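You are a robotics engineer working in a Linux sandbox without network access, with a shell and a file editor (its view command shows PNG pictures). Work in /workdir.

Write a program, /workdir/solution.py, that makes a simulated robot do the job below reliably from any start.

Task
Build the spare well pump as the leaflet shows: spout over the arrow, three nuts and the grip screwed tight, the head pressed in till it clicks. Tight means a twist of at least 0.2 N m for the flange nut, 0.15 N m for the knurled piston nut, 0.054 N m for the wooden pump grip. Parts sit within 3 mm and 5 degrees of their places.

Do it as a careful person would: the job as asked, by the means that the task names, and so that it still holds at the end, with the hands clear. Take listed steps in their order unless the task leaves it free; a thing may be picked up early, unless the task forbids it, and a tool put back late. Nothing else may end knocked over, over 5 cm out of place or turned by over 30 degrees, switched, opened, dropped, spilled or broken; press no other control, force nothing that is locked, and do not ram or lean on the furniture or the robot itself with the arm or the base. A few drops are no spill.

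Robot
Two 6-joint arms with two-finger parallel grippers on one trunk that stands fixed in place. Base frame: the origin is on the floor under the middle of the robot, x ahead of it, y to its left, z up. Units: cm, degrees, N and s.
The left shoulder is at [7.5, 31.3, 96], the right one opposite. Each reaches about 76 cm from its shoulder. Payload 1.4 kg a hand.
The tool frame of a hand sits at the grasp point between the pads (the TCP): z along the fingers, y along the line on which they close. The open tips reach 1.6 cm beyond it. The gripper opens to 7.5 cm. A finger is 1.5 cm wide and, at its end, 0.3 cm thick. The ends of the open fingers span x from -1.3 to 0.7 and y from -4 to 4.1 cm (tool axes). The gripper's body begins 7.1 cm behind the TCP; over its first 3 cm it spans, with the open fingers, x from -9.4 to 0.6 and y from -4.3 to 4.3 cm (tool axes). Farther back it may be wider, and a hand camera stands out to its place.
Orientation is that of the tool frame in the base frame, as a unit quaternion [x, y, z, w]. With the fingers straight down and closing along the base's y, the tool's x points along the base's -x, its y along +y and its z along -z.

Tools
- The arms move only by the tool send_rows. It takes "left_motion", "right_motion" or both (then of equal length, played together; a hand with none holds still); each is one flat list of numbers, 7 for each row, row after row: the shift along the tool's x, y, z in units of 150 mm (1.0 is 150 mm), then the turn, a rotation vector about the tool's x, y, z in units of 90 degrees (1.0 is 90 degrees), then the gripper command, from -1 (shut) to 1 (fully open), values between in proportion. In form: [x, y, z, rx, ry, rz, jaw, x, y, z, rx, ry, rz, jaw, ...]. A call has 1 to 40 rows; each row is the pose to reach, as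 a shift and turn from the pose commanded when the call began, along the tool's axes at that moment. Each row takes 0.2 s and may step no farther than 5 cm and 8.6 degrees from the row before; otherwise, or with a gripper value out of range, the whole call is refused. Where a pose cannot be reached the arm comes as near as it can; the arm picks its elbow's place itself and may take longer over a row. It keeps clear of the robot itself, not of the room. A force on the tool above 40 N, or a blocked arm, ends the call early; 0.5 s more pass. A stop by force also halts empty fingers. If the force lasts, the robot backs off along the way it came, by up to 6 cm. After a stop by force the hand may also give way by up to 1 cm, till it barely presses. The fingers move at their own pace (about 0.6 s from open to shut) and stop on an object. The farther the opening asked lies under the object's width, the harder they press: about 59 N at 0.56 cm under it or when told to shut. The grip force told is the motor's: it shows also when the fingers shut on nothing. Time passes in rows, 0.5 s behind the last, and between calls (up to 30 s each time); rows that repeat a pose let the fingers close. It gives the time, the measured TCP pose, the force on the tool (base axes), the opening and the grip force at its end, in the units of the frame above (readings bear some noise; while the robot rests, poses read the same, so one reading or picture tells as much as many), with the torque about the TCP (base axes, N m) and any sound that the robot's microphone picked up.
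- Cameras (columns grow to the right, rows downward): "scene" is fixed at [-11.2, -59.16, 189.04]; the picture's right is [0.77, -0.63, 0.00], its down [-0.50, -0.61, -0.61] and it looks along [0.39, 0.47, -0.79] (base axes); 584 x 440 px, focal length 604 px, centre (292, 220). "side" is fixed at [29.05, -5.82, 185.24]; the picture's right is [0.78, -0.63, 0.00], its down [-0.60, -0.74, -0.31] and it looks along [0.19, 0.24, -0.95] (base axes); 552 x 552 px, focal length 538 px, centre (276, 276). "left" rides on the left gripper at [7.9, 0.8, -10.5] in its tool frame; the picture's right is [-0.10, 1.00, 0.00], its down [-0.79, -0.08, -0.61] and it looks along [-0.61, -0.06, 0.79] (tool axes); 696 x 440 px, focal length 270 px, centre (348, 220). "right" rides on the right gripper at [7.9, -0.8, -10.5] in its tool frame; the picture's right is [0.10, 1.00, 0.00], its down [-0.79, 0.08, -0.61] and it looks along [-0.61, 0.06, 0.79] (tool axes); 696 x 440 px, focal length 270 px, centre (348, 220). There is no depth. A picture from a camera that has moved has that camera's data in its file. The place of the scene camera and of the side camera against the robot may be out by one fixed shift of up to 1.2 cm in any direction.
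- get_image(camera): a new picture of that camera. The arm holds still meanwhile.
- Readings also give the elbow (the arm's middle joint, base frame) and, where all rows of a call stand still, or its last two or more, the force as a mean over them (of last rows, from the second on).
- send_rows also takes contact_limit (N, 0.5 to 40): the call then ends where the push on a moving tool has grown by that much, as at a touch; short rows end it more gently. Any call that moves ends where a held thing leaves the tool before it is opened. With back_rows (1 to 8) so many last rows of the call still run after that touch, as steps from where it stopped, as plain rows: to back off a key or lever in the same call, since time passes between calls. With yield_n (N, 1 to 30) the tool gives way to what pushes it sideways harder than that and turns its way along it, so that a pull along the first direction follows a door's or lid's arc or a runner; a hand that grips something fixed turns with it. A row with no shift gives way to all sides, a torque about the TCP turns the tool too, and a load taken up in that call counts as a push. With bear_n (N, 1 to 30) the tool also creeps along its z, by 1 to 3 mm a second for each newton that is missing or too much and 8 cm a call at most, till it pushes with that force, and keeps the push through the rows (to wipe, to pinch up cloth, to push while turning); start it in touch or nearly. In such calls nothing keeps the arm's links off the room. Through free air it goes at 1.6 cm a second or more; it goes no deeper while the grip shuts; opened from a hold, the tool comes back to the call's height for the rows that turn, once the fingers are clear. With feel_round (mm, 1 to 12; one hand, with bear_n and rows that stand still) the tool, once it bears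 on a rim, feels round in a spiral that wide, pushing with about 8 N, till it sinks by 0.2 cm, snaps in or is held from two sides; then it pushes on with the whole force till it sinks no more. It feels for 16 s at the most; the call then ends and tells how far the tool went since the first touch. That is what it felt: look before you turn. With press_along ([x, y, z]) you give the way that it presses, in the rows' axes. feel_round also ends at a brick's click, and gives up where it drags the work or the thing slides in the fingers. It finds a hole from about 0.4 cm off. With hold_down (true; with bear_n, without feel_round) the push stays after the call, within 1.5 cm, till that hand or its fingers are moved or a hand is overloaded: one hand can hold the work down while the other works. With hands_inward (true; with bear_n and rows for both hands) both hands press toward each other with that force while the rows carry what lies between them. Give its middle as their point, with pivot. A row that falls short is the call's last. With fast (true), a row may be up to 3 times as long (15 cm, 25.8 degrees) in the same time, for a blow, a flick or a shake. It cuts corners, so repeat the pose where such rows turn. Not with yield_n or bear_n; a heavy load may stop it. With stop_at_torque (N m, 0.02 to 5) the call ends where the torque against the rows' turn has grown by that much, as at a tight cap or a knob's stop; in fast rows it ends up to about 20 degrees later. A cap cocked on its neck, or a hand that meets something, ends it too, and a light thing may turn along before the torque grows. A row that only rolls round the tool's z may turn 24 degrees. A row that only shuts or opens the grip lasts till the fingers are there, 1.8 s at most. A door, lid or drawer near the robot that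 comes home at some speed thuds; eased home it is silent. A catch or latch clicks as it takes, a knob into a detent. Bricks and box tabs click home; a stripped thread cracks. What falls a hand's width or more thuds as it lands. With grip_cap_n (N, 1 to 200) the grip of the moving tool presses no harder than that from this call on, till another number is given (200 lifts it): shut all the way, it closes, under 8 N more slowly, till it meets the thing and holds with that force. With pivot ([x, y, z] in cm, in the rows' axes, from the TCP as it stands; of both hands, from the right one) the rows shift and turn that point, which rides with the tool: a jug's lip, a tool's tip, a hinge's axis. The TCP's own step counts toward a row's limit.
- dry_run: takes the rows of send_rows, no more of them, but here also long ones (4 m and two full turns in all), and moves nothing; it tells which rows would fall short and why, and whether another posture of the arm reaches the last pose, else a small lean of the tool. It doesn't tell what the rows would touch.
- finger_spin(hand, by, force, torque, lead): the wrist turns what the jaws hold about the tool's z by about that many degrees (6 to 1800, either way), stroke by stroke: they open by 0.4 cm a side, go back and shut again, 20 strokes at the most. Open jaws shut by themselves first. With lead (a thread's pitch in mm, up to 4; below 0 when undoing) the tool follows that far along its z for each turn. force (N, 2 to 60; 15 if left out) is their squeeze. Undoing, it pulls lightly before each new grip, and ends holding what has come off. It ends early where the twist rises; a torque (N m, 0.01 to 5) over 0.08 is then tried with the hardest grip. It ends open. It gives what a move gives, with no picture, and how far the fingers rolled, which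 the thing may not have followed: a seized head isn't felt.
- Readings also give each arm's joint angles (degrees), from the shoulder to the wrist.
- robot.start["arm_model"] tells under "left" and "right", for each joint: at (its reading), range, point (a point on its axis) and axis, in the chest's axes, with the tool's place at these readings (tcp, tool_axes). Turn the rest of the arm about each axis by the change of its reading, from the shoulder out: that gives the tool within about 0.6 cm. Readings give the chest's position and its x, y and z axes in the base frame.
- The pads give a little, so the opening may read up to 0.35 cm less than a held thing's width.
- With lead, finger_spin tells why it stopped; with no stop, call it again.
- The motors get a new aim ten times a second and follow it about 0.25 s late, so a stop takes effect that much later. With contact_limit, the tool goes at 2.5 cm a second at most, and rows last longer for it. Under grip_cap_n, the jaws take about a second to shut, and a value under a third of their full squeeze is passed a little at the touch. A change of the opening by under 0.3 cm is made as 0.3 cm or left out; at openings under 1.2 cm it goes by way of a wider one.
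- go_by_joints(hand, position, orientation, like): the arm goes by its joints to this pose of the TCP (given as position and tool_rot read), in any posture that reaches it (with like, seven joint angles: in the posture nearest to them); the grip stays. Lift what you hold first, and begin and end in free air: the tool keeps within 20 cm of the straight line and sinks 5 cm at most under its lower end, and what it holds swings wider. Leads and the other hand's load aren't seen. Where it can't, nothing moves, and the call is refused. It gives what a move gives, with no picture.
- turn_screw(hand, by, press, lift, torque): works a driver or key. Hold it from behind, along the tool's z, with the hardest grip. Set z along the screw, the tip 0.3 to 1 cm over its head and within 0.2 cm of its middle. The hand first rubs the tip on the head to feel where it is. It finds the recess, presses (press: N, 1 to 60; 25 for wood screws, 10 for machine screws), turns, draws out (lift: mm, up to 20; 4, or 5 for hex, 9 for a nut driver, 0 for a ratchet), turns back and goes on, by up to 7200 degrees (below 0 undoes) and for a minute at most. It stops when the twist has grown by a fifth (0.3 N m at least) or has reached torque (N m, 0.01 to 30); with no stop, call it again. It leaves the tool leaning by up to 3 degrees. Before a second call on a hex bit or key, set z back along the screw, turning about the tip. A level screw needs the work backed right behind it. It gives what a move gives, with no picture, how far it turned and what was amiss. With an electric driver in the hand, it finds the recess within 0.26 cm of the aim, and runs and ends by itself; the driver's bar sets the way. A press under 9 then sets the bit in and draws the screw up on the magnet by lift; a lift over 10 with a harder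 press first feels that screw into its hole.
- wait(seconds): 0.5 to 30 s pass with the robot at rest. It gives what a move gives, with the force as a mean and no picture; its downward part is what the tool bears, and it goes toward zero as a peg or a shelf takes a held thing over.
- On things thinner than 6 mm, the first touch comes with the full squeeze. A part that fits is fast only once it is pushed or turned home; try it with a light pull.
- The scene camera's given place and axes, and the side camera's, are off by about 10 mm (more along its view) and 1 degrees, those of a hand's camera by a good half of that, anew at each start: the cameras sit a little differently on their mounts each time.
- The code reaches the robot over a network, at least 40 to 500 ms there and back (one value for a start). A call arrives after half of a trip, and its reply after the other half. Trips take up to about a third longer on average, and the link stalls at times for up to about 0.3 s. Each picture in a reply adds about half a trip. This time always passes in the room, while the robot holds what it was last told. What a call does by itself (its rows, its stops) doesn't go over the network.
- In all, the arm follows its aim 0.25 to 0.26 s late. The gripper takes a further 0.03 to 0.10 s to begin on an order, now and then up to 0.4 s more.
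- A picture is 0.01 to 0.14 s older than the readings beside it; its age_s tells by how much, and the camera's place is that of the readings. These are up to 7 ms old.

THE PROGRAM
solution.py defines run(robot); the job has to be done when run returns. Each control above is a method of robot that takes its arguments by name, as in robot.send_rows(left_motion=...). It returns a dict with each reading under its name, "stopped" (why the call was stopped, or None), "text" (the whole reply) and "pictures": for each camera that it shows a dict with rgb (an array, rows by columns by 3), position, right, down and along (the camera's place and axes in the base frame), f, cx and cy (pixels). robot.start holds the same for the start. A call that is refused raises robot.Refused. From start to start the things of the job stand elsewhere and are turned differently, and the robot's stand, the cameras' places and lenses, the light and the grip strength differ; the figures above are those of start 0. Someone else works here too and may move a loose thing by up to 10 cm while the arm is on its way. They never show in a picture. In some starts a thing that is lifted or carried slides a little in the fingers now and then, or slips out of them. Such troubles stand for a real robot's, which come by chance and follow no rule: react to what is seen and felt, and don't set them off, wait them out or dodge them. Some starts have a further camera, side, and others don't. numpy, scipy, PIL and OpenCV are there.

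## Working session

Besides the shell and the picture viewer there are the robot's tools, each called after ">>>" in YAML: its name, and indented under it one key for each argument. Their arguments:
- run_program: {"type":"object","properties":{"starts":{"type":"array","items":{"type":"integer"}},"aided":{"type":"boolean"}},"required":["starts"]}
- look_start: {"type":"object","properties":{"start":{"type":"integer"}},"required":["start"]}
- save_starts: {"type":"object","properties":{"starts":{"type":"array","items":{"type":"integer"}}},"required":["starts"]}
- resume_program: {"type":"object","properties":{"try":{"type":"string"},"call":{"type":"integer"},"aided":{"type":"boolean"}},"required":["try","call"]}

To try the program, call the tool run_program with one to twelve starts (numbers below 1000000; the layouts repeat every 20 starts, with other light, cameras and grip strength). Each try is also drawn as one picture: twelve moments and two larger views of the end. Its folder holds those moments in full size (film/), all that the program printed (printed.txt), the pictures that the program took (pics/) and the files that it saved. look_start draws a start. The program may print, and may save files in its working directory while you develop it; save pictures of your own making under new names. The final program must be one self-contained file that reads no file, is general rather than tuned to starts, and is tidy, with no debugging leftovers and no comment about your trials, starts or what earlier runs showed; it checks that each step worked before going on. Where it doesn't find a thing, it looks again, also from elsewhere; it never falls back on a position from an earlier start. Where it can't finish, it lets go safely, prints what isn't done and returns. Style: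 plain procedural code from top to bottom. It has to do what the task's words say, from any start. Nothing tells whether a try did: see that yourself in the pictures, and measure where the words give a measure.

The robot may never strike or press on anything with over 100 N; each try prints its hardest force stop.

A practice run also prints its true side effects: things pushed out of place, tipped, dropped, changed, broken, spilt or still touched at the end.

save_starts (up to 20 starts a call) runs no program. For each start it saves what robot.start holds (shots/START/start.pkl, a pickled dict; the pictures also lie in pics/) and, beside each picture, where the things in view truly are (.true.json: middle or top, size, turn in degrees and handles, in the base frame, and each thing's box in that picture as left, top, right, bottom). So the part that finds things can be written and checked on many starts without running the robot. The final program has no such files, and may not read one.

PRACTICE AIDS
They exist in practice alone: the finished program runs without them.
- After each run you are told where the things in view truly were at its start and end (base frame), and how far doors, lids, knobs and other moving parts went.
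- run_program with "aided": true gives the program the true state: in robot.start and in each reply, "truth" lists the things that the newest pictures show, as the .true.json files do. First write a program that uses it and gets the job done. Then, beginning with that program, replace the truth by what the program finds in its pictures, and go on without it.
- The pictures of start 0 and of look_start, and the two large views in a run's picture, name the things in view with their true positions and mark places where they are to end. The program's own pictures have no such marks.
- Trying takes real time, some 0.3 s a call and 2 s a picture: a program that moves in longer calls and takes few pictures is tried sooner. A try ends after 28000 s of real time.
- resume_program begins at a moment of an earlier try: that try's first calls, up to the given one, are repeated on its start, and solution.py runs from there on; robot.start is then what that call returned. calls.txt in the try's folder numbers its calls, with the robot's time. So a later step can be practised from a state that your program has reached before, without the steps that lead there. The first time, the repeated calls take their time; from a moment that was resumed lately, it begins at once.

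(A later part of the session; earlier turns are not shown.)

```bash
cd /workdir; wc -l src/*.py; cat mk.sh; cat src/f_find.py
```

```text
   185 src/a_geometry.py
    78 src/b_shapes.py
    66 src/c_arm.py
   131 src/d_estimate.py
   232 src/e_vision.py
   203 src/f_find.py
   107 src/g_plan.py
   172 src/h_move.py
   524 src/i_handle.py
   138 src/j_screw.py
   132 src/k_foot.py
   228 src/l_steps.py
   167 src/m_run.py
  2363 total
#!/bin/bash
cd /workdir; cat src/[a-z]*.py dev/hook.py dev/$1.py > solution.py; python -m py_compile solution.py

# ---------------------------------------------------------------- finding things by their colours

# Against the board's colour, in logarithms: mean and spread of red/green, blue/green and green; correlation; weight.
PALETTE = ((WOOD, 0.00, 0.00, -0.05, 0.029, 0.038, 0.30, -0.26, 4.0),
           (TABLE, 0.12, -0.06, -0.49, 0.038, 0.054, 0.30, -0.48, 3.0),
           (DARK, -0.02, 0.08, -1.30, 0.053, 0.096, 0.45, -0.63, 0.14),
           (DARK, -0.12, 0.23, -1.00, 0.037, 0.039, 0.48, -0.29, 0.85),
           (BLUE, -0.24, 0.46, -0.92, 0.106, 0.114, 0.45, -0.85, 0.12),
           (BLUE, -0.54, 0.68, -0.85, 0.160, 0.090, 0.45, -0.85, 0.84),
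           (BRASS, 0.22, -0.88, -0.79, 0.084, 0.431, 0.40, -0.77, 0.49),
           (BRASS, 0.13, -0.70, -0.49, 0.049, 0.182, 0.40, -0.57, 0.35),
           (BRASS, -0.02, -0.27, 0.09, 0.071, 0.277, 0.30, -0.69, 0.12),
           (LEATHER, 0.31, -0.17, -1.12, 0.101, 0.109, 0.42, -0.61, 1.0),
           (HANDLE, 0.26, -0.23, -0.73, 0.060, 0.111, 0.35, -0.71, 1.0),
           (STEEL, -0.09, 0.18, 0.10, 0.040, 0.050, 0.20, -0.40, 1.0))
# For each part: its main colour, a point deep inside that colour, and the radius of its base.
MARKS = {'foot': (DARK, (4, 7, 1.4), 6.0), 'gasket': (DARK, (0, 3.8, 0.15), 4.0), 'barrel': (BLUE, (0, 0, 4), 3.0),
         'poppet': (BRASS, (0, 0, 1.7), 0.9), 'nut1': (DARK, (0, 0, 0.8), 0.8), 'nut2': (DARK, (0, 0, 0.8), 0.8),
         'piston': (BRASS, (0, 0, 0.7), 2.05), 'seal': (LEATHER, (0, 0, 0.7), 2.15), 'knurl': (BRASS, (0, 0, 1.3), 1.2),
         'head': (BLUE, (0, 0, 0.8), 2.1), 'grip': (HANDLE, (0, 0, 2.77), 1.0)}


def grid(xs, ys, z):
    return level(np.stack(np.meshgrid(xs, ys, indexing='ij'), -1).reshape(-1, 2), z)


def paint(view):
    """Gives each pixel its chances of being of each colour, with the board's wood as the reference."""
    if 'board' in world.frames:
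        points, band = apply(where('board'), grid(np.arange(-14, 15), np.arange(-40, 41), 0)), (40, 90)
    else:
        points, band = grid(np.arange(32, 70), np.arange(-30, 45), BOARD_TOP), (60, 90)
    points = points[in_picture(view, points)]
    points = points[~hidden(view.T[:3, 3], points, view.hands + obstacles())]
    logs = np.log(view.rgb + 0.02)
    logs = np.stack([logs[..., 0] - logs[..., 1], logs[..., 2] - logs[..., 1], logs[..., 1]], -1)
    if len(points) > 40:
        wood = logs[sample(logs, project(view, points)[0])]
        low, high = np.percentile(wood[:, 2], band)
        wood = np.median(wood[(wood[:, 2] >= low) & (wood[:, 2] <= high)], 0)
        if view.hand not in world.wood or norm((wood - world.wood[view.hand])[:2]) < 0.08:
            world.wood[view.hand] = wood
    logs -= world.wood.get(view.hand, np.float32((0.15, -0.3, -0.3)))
    view.colours = np.zeros(logs.shape[:2] + (9,), np.float32)
    view.colours[..., STEEL] = 0.02
    for colour, *mean, red, blue, green, link, weight in PALETTE:
        r, b, g = np.moveaxis((logs - np.float32(mean)) / np.float32((red, blue, green)), -1, 0)
        away = ((r * r - 2 * link * r * b + b * b) / (1 - link ** 2) + g * g).clip(max=60)
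        view.colours[..., colour] += np.exp(-0.5 * away) * (weight / (15.75 * red * blue * green * (1 - link ** 2) ** 0.5))
    view.colours /= view.colours.sum(-1, keepdims=True)
    view.colours[..., GREY] = view.colours[..., DARK] + view.colours[..., STEEL]


def uncovered(view, bodies):
    """A picture that is 0 where the bodies are and 1 elsewhere."""
    free = np.ones(view.rgb.shape[:2], np.uint8)
    for body, T in bodies:
        for solid in body.solids:
            pixels, depth = project(view, apply(T, solid.corners))
            if depth.max() > 2 and solid.colour not in (WOOD, STEEL):
                cv2.fillConvexPoly(free, cv2.convexHull(np.rint(pixels).astype(np.int32)), 0)
    free = cv2.erode(free, np.ones((3, 3)))
    free[[0, -1]] = free[:, [0, -1]] = 0
    return free.astype(np.float32)


def find_board(view):
    xs, ys = np.arange(15.0, 95), np.arange(-70.0, 85)
    pixels = sample(view.rgb, project(view, grid(xs, ys, BOARD_TOP))[0])
    plan = ((2 * view.colours[..., WOOD] - 1) * uncovered(view, view.hands))[pixels].reshape(len(xs), len(ys))
    best = (300, None)
    for angle in range(-24, 25, 4):
        cells = apply(turn(Z, -angle), grid(np.arange(-25, 26), np.arange(-46, 47), 0))
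        pattern = ((np.abs(cells[:, 0]) < 16) & (np.abs(cells[:, 1]) < 42)).reshape(51, 93).astype(np.float32)
        _, score, _, (j, i) = cv2.minMaxLoc(cv2.matchTemplate(plan, pattern, cv2.TM_CCORR))
        if score > best[0]:
            best = (score, shift(xs[i + 25], ys[j + 46], BOARD_TOP) @ turn(Z, angle))
    if best[1] is not None:
        set_frame('board', None, best[1], (3, 3, 0.01, 0.02, 0.02, 3))
    return best[1] is not None


def inside_board(points):
    """How far points lie inside the board's edge, seen from above."""
    local = apply(inverse(where('board')), points)
    return np.minimum(16 - np.abs(local[..., 0]), 42 - np.abs(local[..., 1]))


def ground(points):
    return np.where(inside_board(points) > 0, BOARD_TOP, TABLE_TOP) if 'board' in world.frames else BOARD_TOP


def rests(name):
    """The ways a part may lie on a level top: the turn of each, and the height of its origin over the top."""
    headings = 24 if name in ('foot', 'gasket', 'barrel', 'grip') else 1
    ways = [(turn(Z, 360 * i / headings), 0.8 if name == 'gasket' else 0.0) for i in range(headings)]
    if name == 'knurl':
        ways += [(turn(Z, heading) @ turn(Y, 90), 1.2) for heading in range(0, 180, 20)]
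    if name == 'piston':
        ways += [(turn(Z, heading) @ turn(Y, 96), 2.05) for heading in range(0, 360, 6)]
    if name == 'seal':
        ways += [(turn(Z, bearing(where('board')[:3, 0]) + heading) @ turn(Y, 28), 1.0) for heading in range(0, 360, 90)]
    return ways


def stable(name, way, spots):
    """Tells at which spots a part can rest in this way: the seal leans outward over the board's edge, and only there."""
    inside = inside_board(spots)
    if name != 'seal':
        return np.ones(len(spots), bool)
    if way[2, 2] > 0.99:
        return (inside > 0) | (inside < -1.9)
    return (inside < 0) & (inside > -2.4) & (inside_board(spots + way[:3, 2]) < inside - 0.3)


def match(body, T, moves, masked_views, slack):
    """For each move of a shape, how well its colours begin at its outline, give or take some slack."""
    total, count = np.zeros(len(moves)), np.full(len(moves), 4.0)
    for view, mask in masked_views:
        index, outline = facing_edges(view, body, T)
        index = index[outline & (body.colour[index] != STEEL)]
        edge, eye = trace(view, body, T, index[::len(index) // 70 + 1]), view.T[:3, 3]
        outward = unit(edge.rows[:, :3]) * (slack + 1.6 * edge.depth / view.f)[:, None]
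        outer = ~hidden(eye, eye + 2 * (edge.points + outward - eye), [(body, T)])
        inside, outside = (sample(mask, project(view, (edge.points + side * outward)[outer] + moves[:, None])[0])
                           for side in (-1, 1))
        seen, colours = mask[inside] * mask[outside], (edge.colour[outer],)
        total += ((view.colours[inside + colours] - view.colours[outside + colours]) * seen).sum(1)
        count += seen.sum(1)
    return total / count


def find_lens(hand, views):
    """Finds roughly how a camera sits on its mount, from where its own fingers show."""
    axes = LENS[hand][:3, :3]
    moves = np.vstack([grid(*[np.arange(-1.8, 1.8, 0.12)] * 2, depth) for depth in np.arange(-2.4, 2.5, 0.4)])
    scores = -0.01 * ((moves / (0.5, 0.5, 0.8)) ** 2).sum(1)
    for view in views:
        for side, finger in FINGERS.items():
            scores += match(finger, view.tool @ shift(y=side * view.gap[hand] / 2), moves @ (view.tool[:3, :3] @ axes).T,
                            [(view, uncovered(view, []))], 0.03)
    rows = (where(hand)[:3, :3] @ axes).T @ point_rows(hand, where(hand)[:3, 3], hand + ' lens')
    learn(rows, moves[scores.argmax()], (0.07, 0.07, 0.3))


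def scan(name, views, masks):
    """Likely poses of a part on the board or the table, as (score, pose), by the match of its outline."""
    colour, core, base = MARKS[name]
    spacing = 0.8 if base >= 3 else 0.35
    spots = apply(where('board'), grid(np.arange(-22, 24, spacing), np.arange(-60, 60, spacing), 0))
    spots = spots[inside_board(spots) > (-2 if base >= 3 else -20)]
    found, heights = [], {}
    for way, lift in rests(name):
        heights.setdefault(round(lift + apply(way, core)[2], 1), []).append(way @ shift(*-np.array(core)))
    for height, ways in heights.items():
        spots[:, 2] = ground(spots) + height
        body = DISC if name == 'piston' and ways[0][2, 2] > 0.5 else SHAPES[name]
        pixels = [sample(view.rgb, project(view, spots)[0]) for view in views]
        seen = np.array([mask[p] for mask, p in zip(masks, pixels)])
        votes = sum(view.colours[p + (colour,)] * s for view, p, s in zip(views, pixels, seen)) / (seen.sum(0) + 0.3)
        left = np.nonzero(votes > 0.4)[0]
        for _ in range(20):
            if not len(left):
                break
            near = norm(spots[left] - spots[left[votes[left].argmax()]]) < 3 + base
            group, left = left[near], left[~near]
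            middle = spots[group].mean(0)
            order = np.argsort([norm(view.T[:3, 3] - middle) / (s[group].mean() + 0.01) for view, s in zip(views, seen)])
            best = [(views[i], masks[i]) for i in order[:3]]
            for way in ways if len(group) * spacing ** 2 > 0.15 * base ** 2 else ():
                scores = match(body, shift(*middle) @ way, spots[group] - middle, best, 0.5 * spacing - 0.1)
                scores -= ~stable(name, way, spots[group])
                found.append((scores.max(), shift(*spots[group[scores.argmax()]]) @ way, body, best))
    found.sort(key=lambda entry: -entry[0])
    moves, finer = spacing * grid(np.linspace(-1, 1, 7), np.linspace(-1, 1, 7), 0), []
    for _, T, body, best in found[:8]:
        for angle in np.arange(-6, 7, 1.5) if norm(apply(T, body.at - core)[:, :2] - T[:2, 3]).max() > 4 else (0,):
            turned = turn(Z, angle, apply(T, core)) @ T
            scores = match(body, turned, moves, best, 0.08) - ~stable(name, T, apply(T, core) + moves)
            finer.append((scores.max(), shift(*moves[scores.argmax()]) @ turned))
    return finer


def lay(name, T):
    """Enters a part that was found lying at about this pose."""
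    tilt = 0.2 if T[2, 2] > 0.99 else 5 if name == 'seal' else 3
    set_frame(name, None, T, np.zeros(6))
    loosen(name, (0.4, 0.4, 0.3 if name == 'gasket' else 0.03 + 0.03 * tilt, tilt, tilt, 6), shift(*apply(T, MARKS[name][1])))


def search(names, views):
    """Finds those of the named parts that the views show, the clearest one first, and tells which they are."""
    away = names + [rider for name in names for rider in carried(name)]
    parts = [(SHAPES[name], where(name)) for name in world.frames if name in SHAPES and name not in away]
    masks = [uncovered(view, parts + view.hands) for view in views]
    entries = sorted(((score, name, T) for name in names for score, T in scan(name, views, masks)), key=lambda e: -e[0])
    found = {}
    for score, name, T in entries:
        if score > 0.35 and name not in found and distance(apply(T, [MARKS[name][1]]), found.values())[0] > 0.5:
            lay(name, T)
            found[name] = SHAPES[name], T
    return list(found)
```

```bash
cd /workdir; cat src/e_vision.py; cat /tmp/t3.py; cat /tmp/t4.py; cat dev/t_shot.py
```

```text
# ---------------------------------------------------------------- fitting shapes to pictures

NUDGE = (0.2, 0.2, 0.2, 1.5, 1.5, 1.5)


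def new_view(hand, picture):
    rgb = cv2.GaussianBlur(np.asarray(picture['rgb'], np.float32) / 255, (0, 0), 0.6)
    return SimpleNamespace(hand=hand, rgb=rgb, tone=np.sqrt(rgb), f=picture['f'], T=where(hand + ' lens'),
                           centre=np.array([picture['cx'], picture['cy']]) - 0.5, colours=None,
                           read=dict(world.read), gap=dict(world.gap), hands=both_hands({}), tool=where(hand))


def project(view, points):
    seen = (np.asarray(points, float) - view.T[:3, 3]) @ view.T[:3, :3]
    return seen[..., :2] / np.maximum(seen[..., 2:], 0.5) * view.f + view.centre, seen[..., 2]


def in_picture(view, points):
    pixels, depth = project(view, points)
    return (depth > 2) & (pixels > 3).all(-1) & (pixels < 2 * view.centre - 3).all(-1)


def sample(image, pixels):
    columns = np.rint(pixels[..., 0]).astype(int).clip(0, image.shape[1] - 1)
    return np.rint(pixels[..., 1]).astype(int).clip(0, image.shape[0] - 1), columns


def trace(view, body, T, index):
    """Edge points of a shape in the picture, with their outward normals."""
    points = apply(T, body.at[index])
    pixels, depth = project(view, points)
    along = project(view, points + body.along[index] @ T[:3, :3].T)[0] - pixels
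    normals = unit(np.c_[-along[:, 1], along[:, 0]])
    outward = project(view, points + 0.01 * (body.face1 + body.face2)[index] @ T[:3, :3].T)[0] - pixels
    normals *= np.where((normals * outward).sum(1) < 0, -1, 1)[:, None]
    slope = np.c_[normals, -(normals * (pixels - view.centre)).sum(1) / view.f] @ view.T[:3, :3].T
    slope *= (view.f / depth)[:, None]
    return SimpleNamespace(points=points, pixels=pixels, depth=depth, normals=normals, length=norm(along),
                           rows=np.c_[slope, np.cross(points, slope)], colour=body.colour[index])


def facing_edges(view, body, T):
    """The edge points that face the camera, and which of them lie on a solid's outline."""
    toward = apply(inverse(T), view.T[:3, 3]) - body.at
    first, second = (toward * body.face1).sum(1) > 0, (toward * body.face2).sum(1) > 0
    index = np.nonzero((first != second) | (first & body.sharp))[0]
    index = index[in_picture(view, apply(T, body.at[index]))]
    return index, (first != second)[index]


def visible_edges(view, targets, bodies):
    """For each (shape, pose) target, its edge points that nothing hides or crowds, and which of them stand out."""
    found = [facing_edges(view, body, T) for body, T in targets]
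    edges = [trace(view, body, T, index) for (body, T), (index, _) in zip(targets, found)]
    points = np.vstack([e.points for e in edges])
    aside = np.vstack([unit(e.rows[:, :3]) * (1.5 * e.depth / view.f)[:, None] for e in edges])
    eye = view.T[:3, 3]
    blocked = hidden(eye, points, bodies)
    for side in (1, -1):
        free = np.nonzero(~blocked)[0]
        blocked[free] = hidden(eye, points[free] + side * aside[free] + 0.8 * unit(eye - points[free]), bodies)
    beyond = eye + 4 * (points + 1.4 * aside - eye)
    merged = hidden(eye, beyond, bodies, np.concatenate([e.colour for e in edges]))
    cuts = np.cumsum([len(index) for index, _ in found])[:-1]
    return [(index[~b], (outline & ~m)[~b])
            for (index, outline), b, m in zip(found, np.split(blocked, cuts), np.split(merged, cuts))]


def find_edges(view, edge, outline, spread):
    """How far outward the likeliest edge lies from each point, in pixels, and how clear it is."""
    reach = int(2.2 * spread + 5)
    steps = np.arange(-reach, reach + 1.0)
    line = edge.pixels[:, None] + steps[:, None] * edge.normals[:, None]
    aside = 1.2 * edge.normals[:, None, ::-1] * (-1, 1)
    tones = sum(cv2.remap(view.tone, (line + k * aside).astype(np.float32), None, cv2.INTER_LINEAR,
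                          borderMode=cv2.BORDER_REPLICATE) for k in (-1, 0, 1)) / 3
    rise = norm(tones[:, 2:] - tones[:, :-2])
    before, here, after = rise[:, 1:-3], rise[:, 2:-2], rise[:, 3:-1]
    clear = (here / 0.08).clip(0, 1) ** 2 * ((here >= after) & (here > before))
    if view.colours is not None:
        rows, columns = sample(view.tone, line)
        own = view.colours[rows, columns, edge.colour[:, None]]
        beyond = np.where(edge.colour[:, None] == WOOD, view.colours[rows, columns, TABLE], 1 - own)
        fits = np.maximum(own[:, :-6], own[:, 1:-5]) * np.maximum(beyond[:, 6:], beyond[:, 5:-1])
        floor = 0.3 if spread < 2.5 else 0.03
        clear = clear * np.where((outline & (edge.colour != STEEL))[:, None], floor + (1 - floor) * fits, floor)
    best = (np.sqrt(here * clear) * np.exp(-0.5 * (steps[3:-3] / (1.5 * spread)) ** 2)).argmax(1)
    i = np.arange(len(best))
    a, b, c = before[i, best], here[i, best], after[i, best]
    return steps[3:-3][best] + (0.5 * (a - c) / np.minimum(a - 2 * b + c, -1e-6)).clip(-0.5, 0.5), clear[i, best]


def scene_bodies(known, change=np.zeros(UNKNOWNS)):
    bodies = [(SHAPES[name], locate(name, change, known)[0]) for name in world.frames if name in SHAPES]
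    return bodies + both_hands(known, change)


def both_hands(known, change=np.zeros(UNKNOWNS)):
    return [body for hand in HANDS for body in hand_bodies(locate(hand, change, known)[0], world.gap[hand])]


def fit(view, names):
    """Fits the named things and the camera's own fingers to a picture, without changing the filter yet."""
    targets = [(name, SHAPES[name], np.eye(4)) for name in names]
    targets += [(view.hand, FINGERS[side], shift(y=side * world.gap[view.hand] / 2)) for side in (1, -1)]
    change, spreads, traces = np.zeros(UNKNOWNS), {}, {}
    for attempt in range(30):
        known = {}
        view.T, lens_rows = locate(view.hand + ' lens', change, known)
        placed = [(body, locate(name, change, known)[0] @ offset) for name, body, offset in targets]
        if attempt % 3 == 0:
            visible = visible_edges(view, placed, scene_bodies(known, change))
        information, pull = np.zeros((UNKNOWNS, UNKNOWNS)), np.zeros(UNKNOWNS)
        for i, ((name, _, _), (body, T), (index, outline)) in enumerate(zip(targets, placed, visible)):
            if name in HANDS:
                index = index[outline & (body.at[index, 2] > -4.6)]
                outline = np.ones(len(index), bool)
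            if len(index) < 8:
                continue
            edge, J = trace(view, body, T, index), known[name][1] - lens_rows
            if i not in spreads:
                spreads[i] = min(40, 1.5 * np.sqrt(np.mean((edge.rows @ J @ world.doubt @ J.T * edge.rows).sum(1))) + 1.5)
            misses, clear = find_edges(view, edge, outline, spreads[i])
            share = np.minimum(edge.length / 6, 1)
            weights = clear * share * min(1, 40 / share.sum()) / (1 + (misses / (0.8 * spreads[i])) ** 2) ** 2
            weights /= 0.3 ** 2 + (0.015 * view.f / edge.depth) ** 2 + (0.15 * (spreads[i] - 1)) ** 2
            sums = np.c_[edge.rows, outline].T @ (np.c_[edge.rows, outline, misses] * weights[:, None])
            # An outline may show a little too wide or too narrow, which must not be taken for nearness.
            sums -= np.outer(sums[:, 6], sums[6]) / (sums[6, 6] + (0.3 + 0.02 * view.f / edge.depth.mean()) ** -2)
            information += J.T @ sums[:6, :6] @ J
            pull += J.T @ sums[:6, 7]
            traces[name] = edge, outline, misses, clear
        change = np.linalg.solve(np.eye(UNKNOWNS) + world.doubt @ information, world.doubt @ (pull + information @ change))
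        if attempt >= 4 and attempt % 3 == 1 and max(spreads.values(), default=1) <= 1:
            break
        spreads = {i: max(1, 0.72 * spread) for i, spread in spreads.items()}
    return change, information, {name: judge(view, *traces[name]) for name in traces}


def judge(view, edge, outline, misses, clear):
    """How many pixels of a thing's edges should show, the share of them that is met, and of the right colour.

    The edges of the shiny rod often fade against what is behind it; where nothing else shows, the verdict is vague.
    """
    met = (np.abs(misses) < 1 + 0.04 * view.f / edge.depth) & (clear > 0.1)
    own = np.ones(len(met))
    if view.colours is not None:
        own = view.colours[sample(view.tone, edge.pixels - 2 * edge.normals) + (edge.colour,)]
    faint = ~met & (~outline & (own > 0.3) | (edge.colour == GREY))
    lengths, painted = edge.length * (1 - 0.85 * faint), outline & (edge.colour != STEEL) & (edge.colour != GREY)
    tint = np.average(own[painted], weights=edge.length[painted]) if painted.any() else 1.0
    return SimpleNamespace(size=lengths.sum(), met=np.average(met, weights=lengths), tint=tint,
                           vague=lengths[edge.colour == GREY].sum() > max(lengths.sum() - 25, 0))


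def poor(verdict):
    return verdict.size > 20 and verdict.met + min(verdict.tint, 0.45) < 0.95


def agreement(report):
    """The share of the things' edges that is met."""
    verdicts = [verdict for name, verdict in report.items() if name not in HANDS and not verdict.vague]
    return (20 + sum(v.met * min(v.size, 300) for v in verdicts)) / (20 + sum(min(v.size, 300) for v in verdicts))


def find_in_fingers(view, grasp, verdict):
    """Tries other ways in which a held part may have slid or swung between the pads, and keeps a clearly better one."""
    frame, doubt, down = world.frames[grasp.part], world.doubt.copy(), -where(view.hand)[2, :3] * (1, 0, 1)
    start, best = frame.T, (1.15 * verdict.size * (verdict.met - 0.3), frame.T, doubt)
    slacken(view.hand, 2)
    for slide, swing in product((0, 0.5, 1.1, -0.4), (0, -14, 14, -28, 28)):
        frame.T = shift(*slide * down) @ turn(Y, swing, grasp.pads) @ start
        change, _, report = fit(view, [grasp.part])
        verdict = report.get(grasp.part)
        if verdict and verdict.met > 0.8 and verdict.size * (verdict.met - 0.3) > best[0]:
            best = verdict.size * (verdict.met - 0.3), frame.T @ pose(change[SLOTS[grasp.part]]), world.doubt
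    frame.T, world.doubt = best[1:]


def nudged(view, names, suspects):
    """Those of the suspects that fit the picture well once they are allowed to have moved a little."""
    doubt = world.doubt.copy()
    for name in suspects:
        loosen(name, NUDGE)
    report = fit(view, names)[2] if suspects else {}
    world.doubt = doubt
    return [name for name in suspects if name in report and report[name].met > 0.8 and not poor(report[name])]


def digest(view):
    """Corrects the filter by a picture, leaving out what isn't where it should be; tells how each thing fits."""
    names = [name for name in world.frames if name in SHAPES and name not in world.covered]
    change, information, report = fit(view, names)
    grasp = world.grasp.get(view.hand)
    if grasp and grasp.part in report and report[grasp.part].met < 0.8 and not report[grasp.part].vague:
        find_in_fingers(view, grasp, report[grasp.part])
        change, information, report = fit(view, names)
    if agreement(report) < 0.8:
        doubt = world.doubt.copy()
        play = np.arange(6, 12) + SLOTS[view.hand].start
        world.doubt[play, play] += (3 * PLAY) ** 2
        things_may_slide(4)
        wider = fit(view, names)
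        if agreement(wider[2]) > agreement(report) + 0.08:
            change, information, report = wider
        else:
            world.doubt = doubt
    misfits = {name: report[name] for name in names if name in report and poor(report[name])}
    if misfits:
        for name in nudged(view, names, [name for name in misfits if name in PARTS]):
            loosen(name, NUDGE)
            del misfits[name]
        change, information, report = fit(view, [name for name in names if name not in misfits])
    commit(change, information)
    view.T, view.hands = where(view.hand + ' lens'), both_hands({})
    return {**report, **misfits}


def digest_again(views):
    """Goes through earlier pictures once more, for things that have been found in them since."""
    now, reports = (dict(world.read), world.gap), []
    for view in views:
        for hand in HANDS:
            note_pose(hand, view.read[hand])
        world.gap = view.gap
        reports.append(digest(view))
    for hand in HANDS:
        note_pose(hand, now[0][hand])
    world.gap = now[1]
    return reports

exec(open('/workdir/dev/t_shot.py').read().split("if __name__")[0])
run='054_start103'; ns=shots(run,204,226)
v0=reshot(run,ns[0]); V=[v0]+[nextshot(run,n) for n in ns[1:]]
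world.done=[]; print(pp(where('nut1')), world.misses)
_scan=scan
def scan(name,views,masks):
    r=_scan(name,views,masks)
    for s,T in r: print(name,round(s,2),pp(T))
    return r
survey(V)
R=digest_again(V)
for n in SMALL_PARTS: print(n,pp(where(n)),[f'{r[n].size:.0f}/{r[n].met:.2f}/{r[n].tint:.2f}' for r in R if n in r])
cv2.imwrite('/workdir/v/a.png',np.vstack([np.hstack([draw(v,k=1) for v in V[i:i+2]]) for i in (0,2,4)]))
exec(open('/workdir/dev/t_shot.py').read().split("if __name__")[0])
for run in sorted(os.path.basename(p) for p in glob.glob('/workdir/runs/05[1-4]_*')):
    ns=[n for n in shots(run,40,260)][::6]; out={h:[] for h in HANDS}
    for n in ns:
        try: v=reshot(run,n)
        except Exception as e: continue
        pts=apply(where('board'),grid(np.arange(-14,15),np.arange(-40,41),0)); pts=pts[in_picture(v,pts)]; pts=pts[~hidden(v.T[:3,3],pts,v.hands+obstacles())]
        f=apply(where('foot'),grid([-5,-4.5,4.5,5],[-8,-7,-6,-5,5,6,7,8],1.45)); f=f[in_picture(v,f)]; f=f[~hidden(v.T[:3,3],f,v.hands+obstacles())]
        if len(pts)<40 or len(f)<4: continue
        w=v.rgb[sample(v.rgb,project(v,pts)[0])]; d=v.rgb[sample(v.rgb,project(v,f)[0])]
        L=lambda c:(lambda l:np.array([l[0]-l[1],l[2]-l[1],l[1]]))(np.log(c+0.02))
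        out[v.hand].append(np.r_[np.median(w,0),(w[:,0]>0.97).mean(),L(np.median(d,0))-world.wood[v.hand],v.colours[sample(v.rgb,project(v,f)[0])+(DARK,)].mean()])
    for h in HANDS:
        if out[h]: print(run,h[0],len(out[h]),np.median(out[h],0))
exec(open('/workdir/dev/off.py').read())
def reshot(run,n):
    d=(glob.glob(f'/workdir/runs/{run}') or sorted(glob.glob(f'/workdir/runs/{run}*')))[-1]
    hand,st,pic=shot(f'{d}/s{int(n):04d}.pkl'); vars(world).update(st)
    world.grasp={h:(GRASPS[g] if isinstance(g,str) else g) for h,g in getattr(world,'grasp',{}).items()}
    SHAPES['gasket']=gasket_shape(next((world.gap[h]/6.16 for h,g in world.grasp.items() if g.part=='gasket'),1))
    v=new_view(hand,pic); paint(v); return v
def nextshot(run,n):
    hand,st,pic=shot(f'/workdir/runs/{run}/s{int(n):04d}.pkl')
    for h in HANDS: note_pose(h,st['read'][h])
    world.gap=st['gap']; v=new_view(hand,pic); paint(v); return v
def shots(run,a,b): return [n for n in sorted(int(f[-8:-4]) for f in glob.glob(f'/workdir/runs/{run}/s0*.pkl')) if a<=n<=b]
if __name__=='__main__':
  ims=[]
  for n in sys.argv[2:]:
    v=reshot(sys.argv[1],n); t0=time.time(); r=digest(v); print(n,f'{time.time()-t0:.1f}s',rep(r))
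    for h,g in world.grasp.items(): print('   ',h,g.part,'tilt',round(between(where(g.part)[:3,2],Z),1),apply(world.frames[g.part].T,g.point)-g.pads)
    ims.append(draw(v)[100:700,400:1000])
  cv2.imwrite('/workdir/v/a.png',np.hstack(ims))
```

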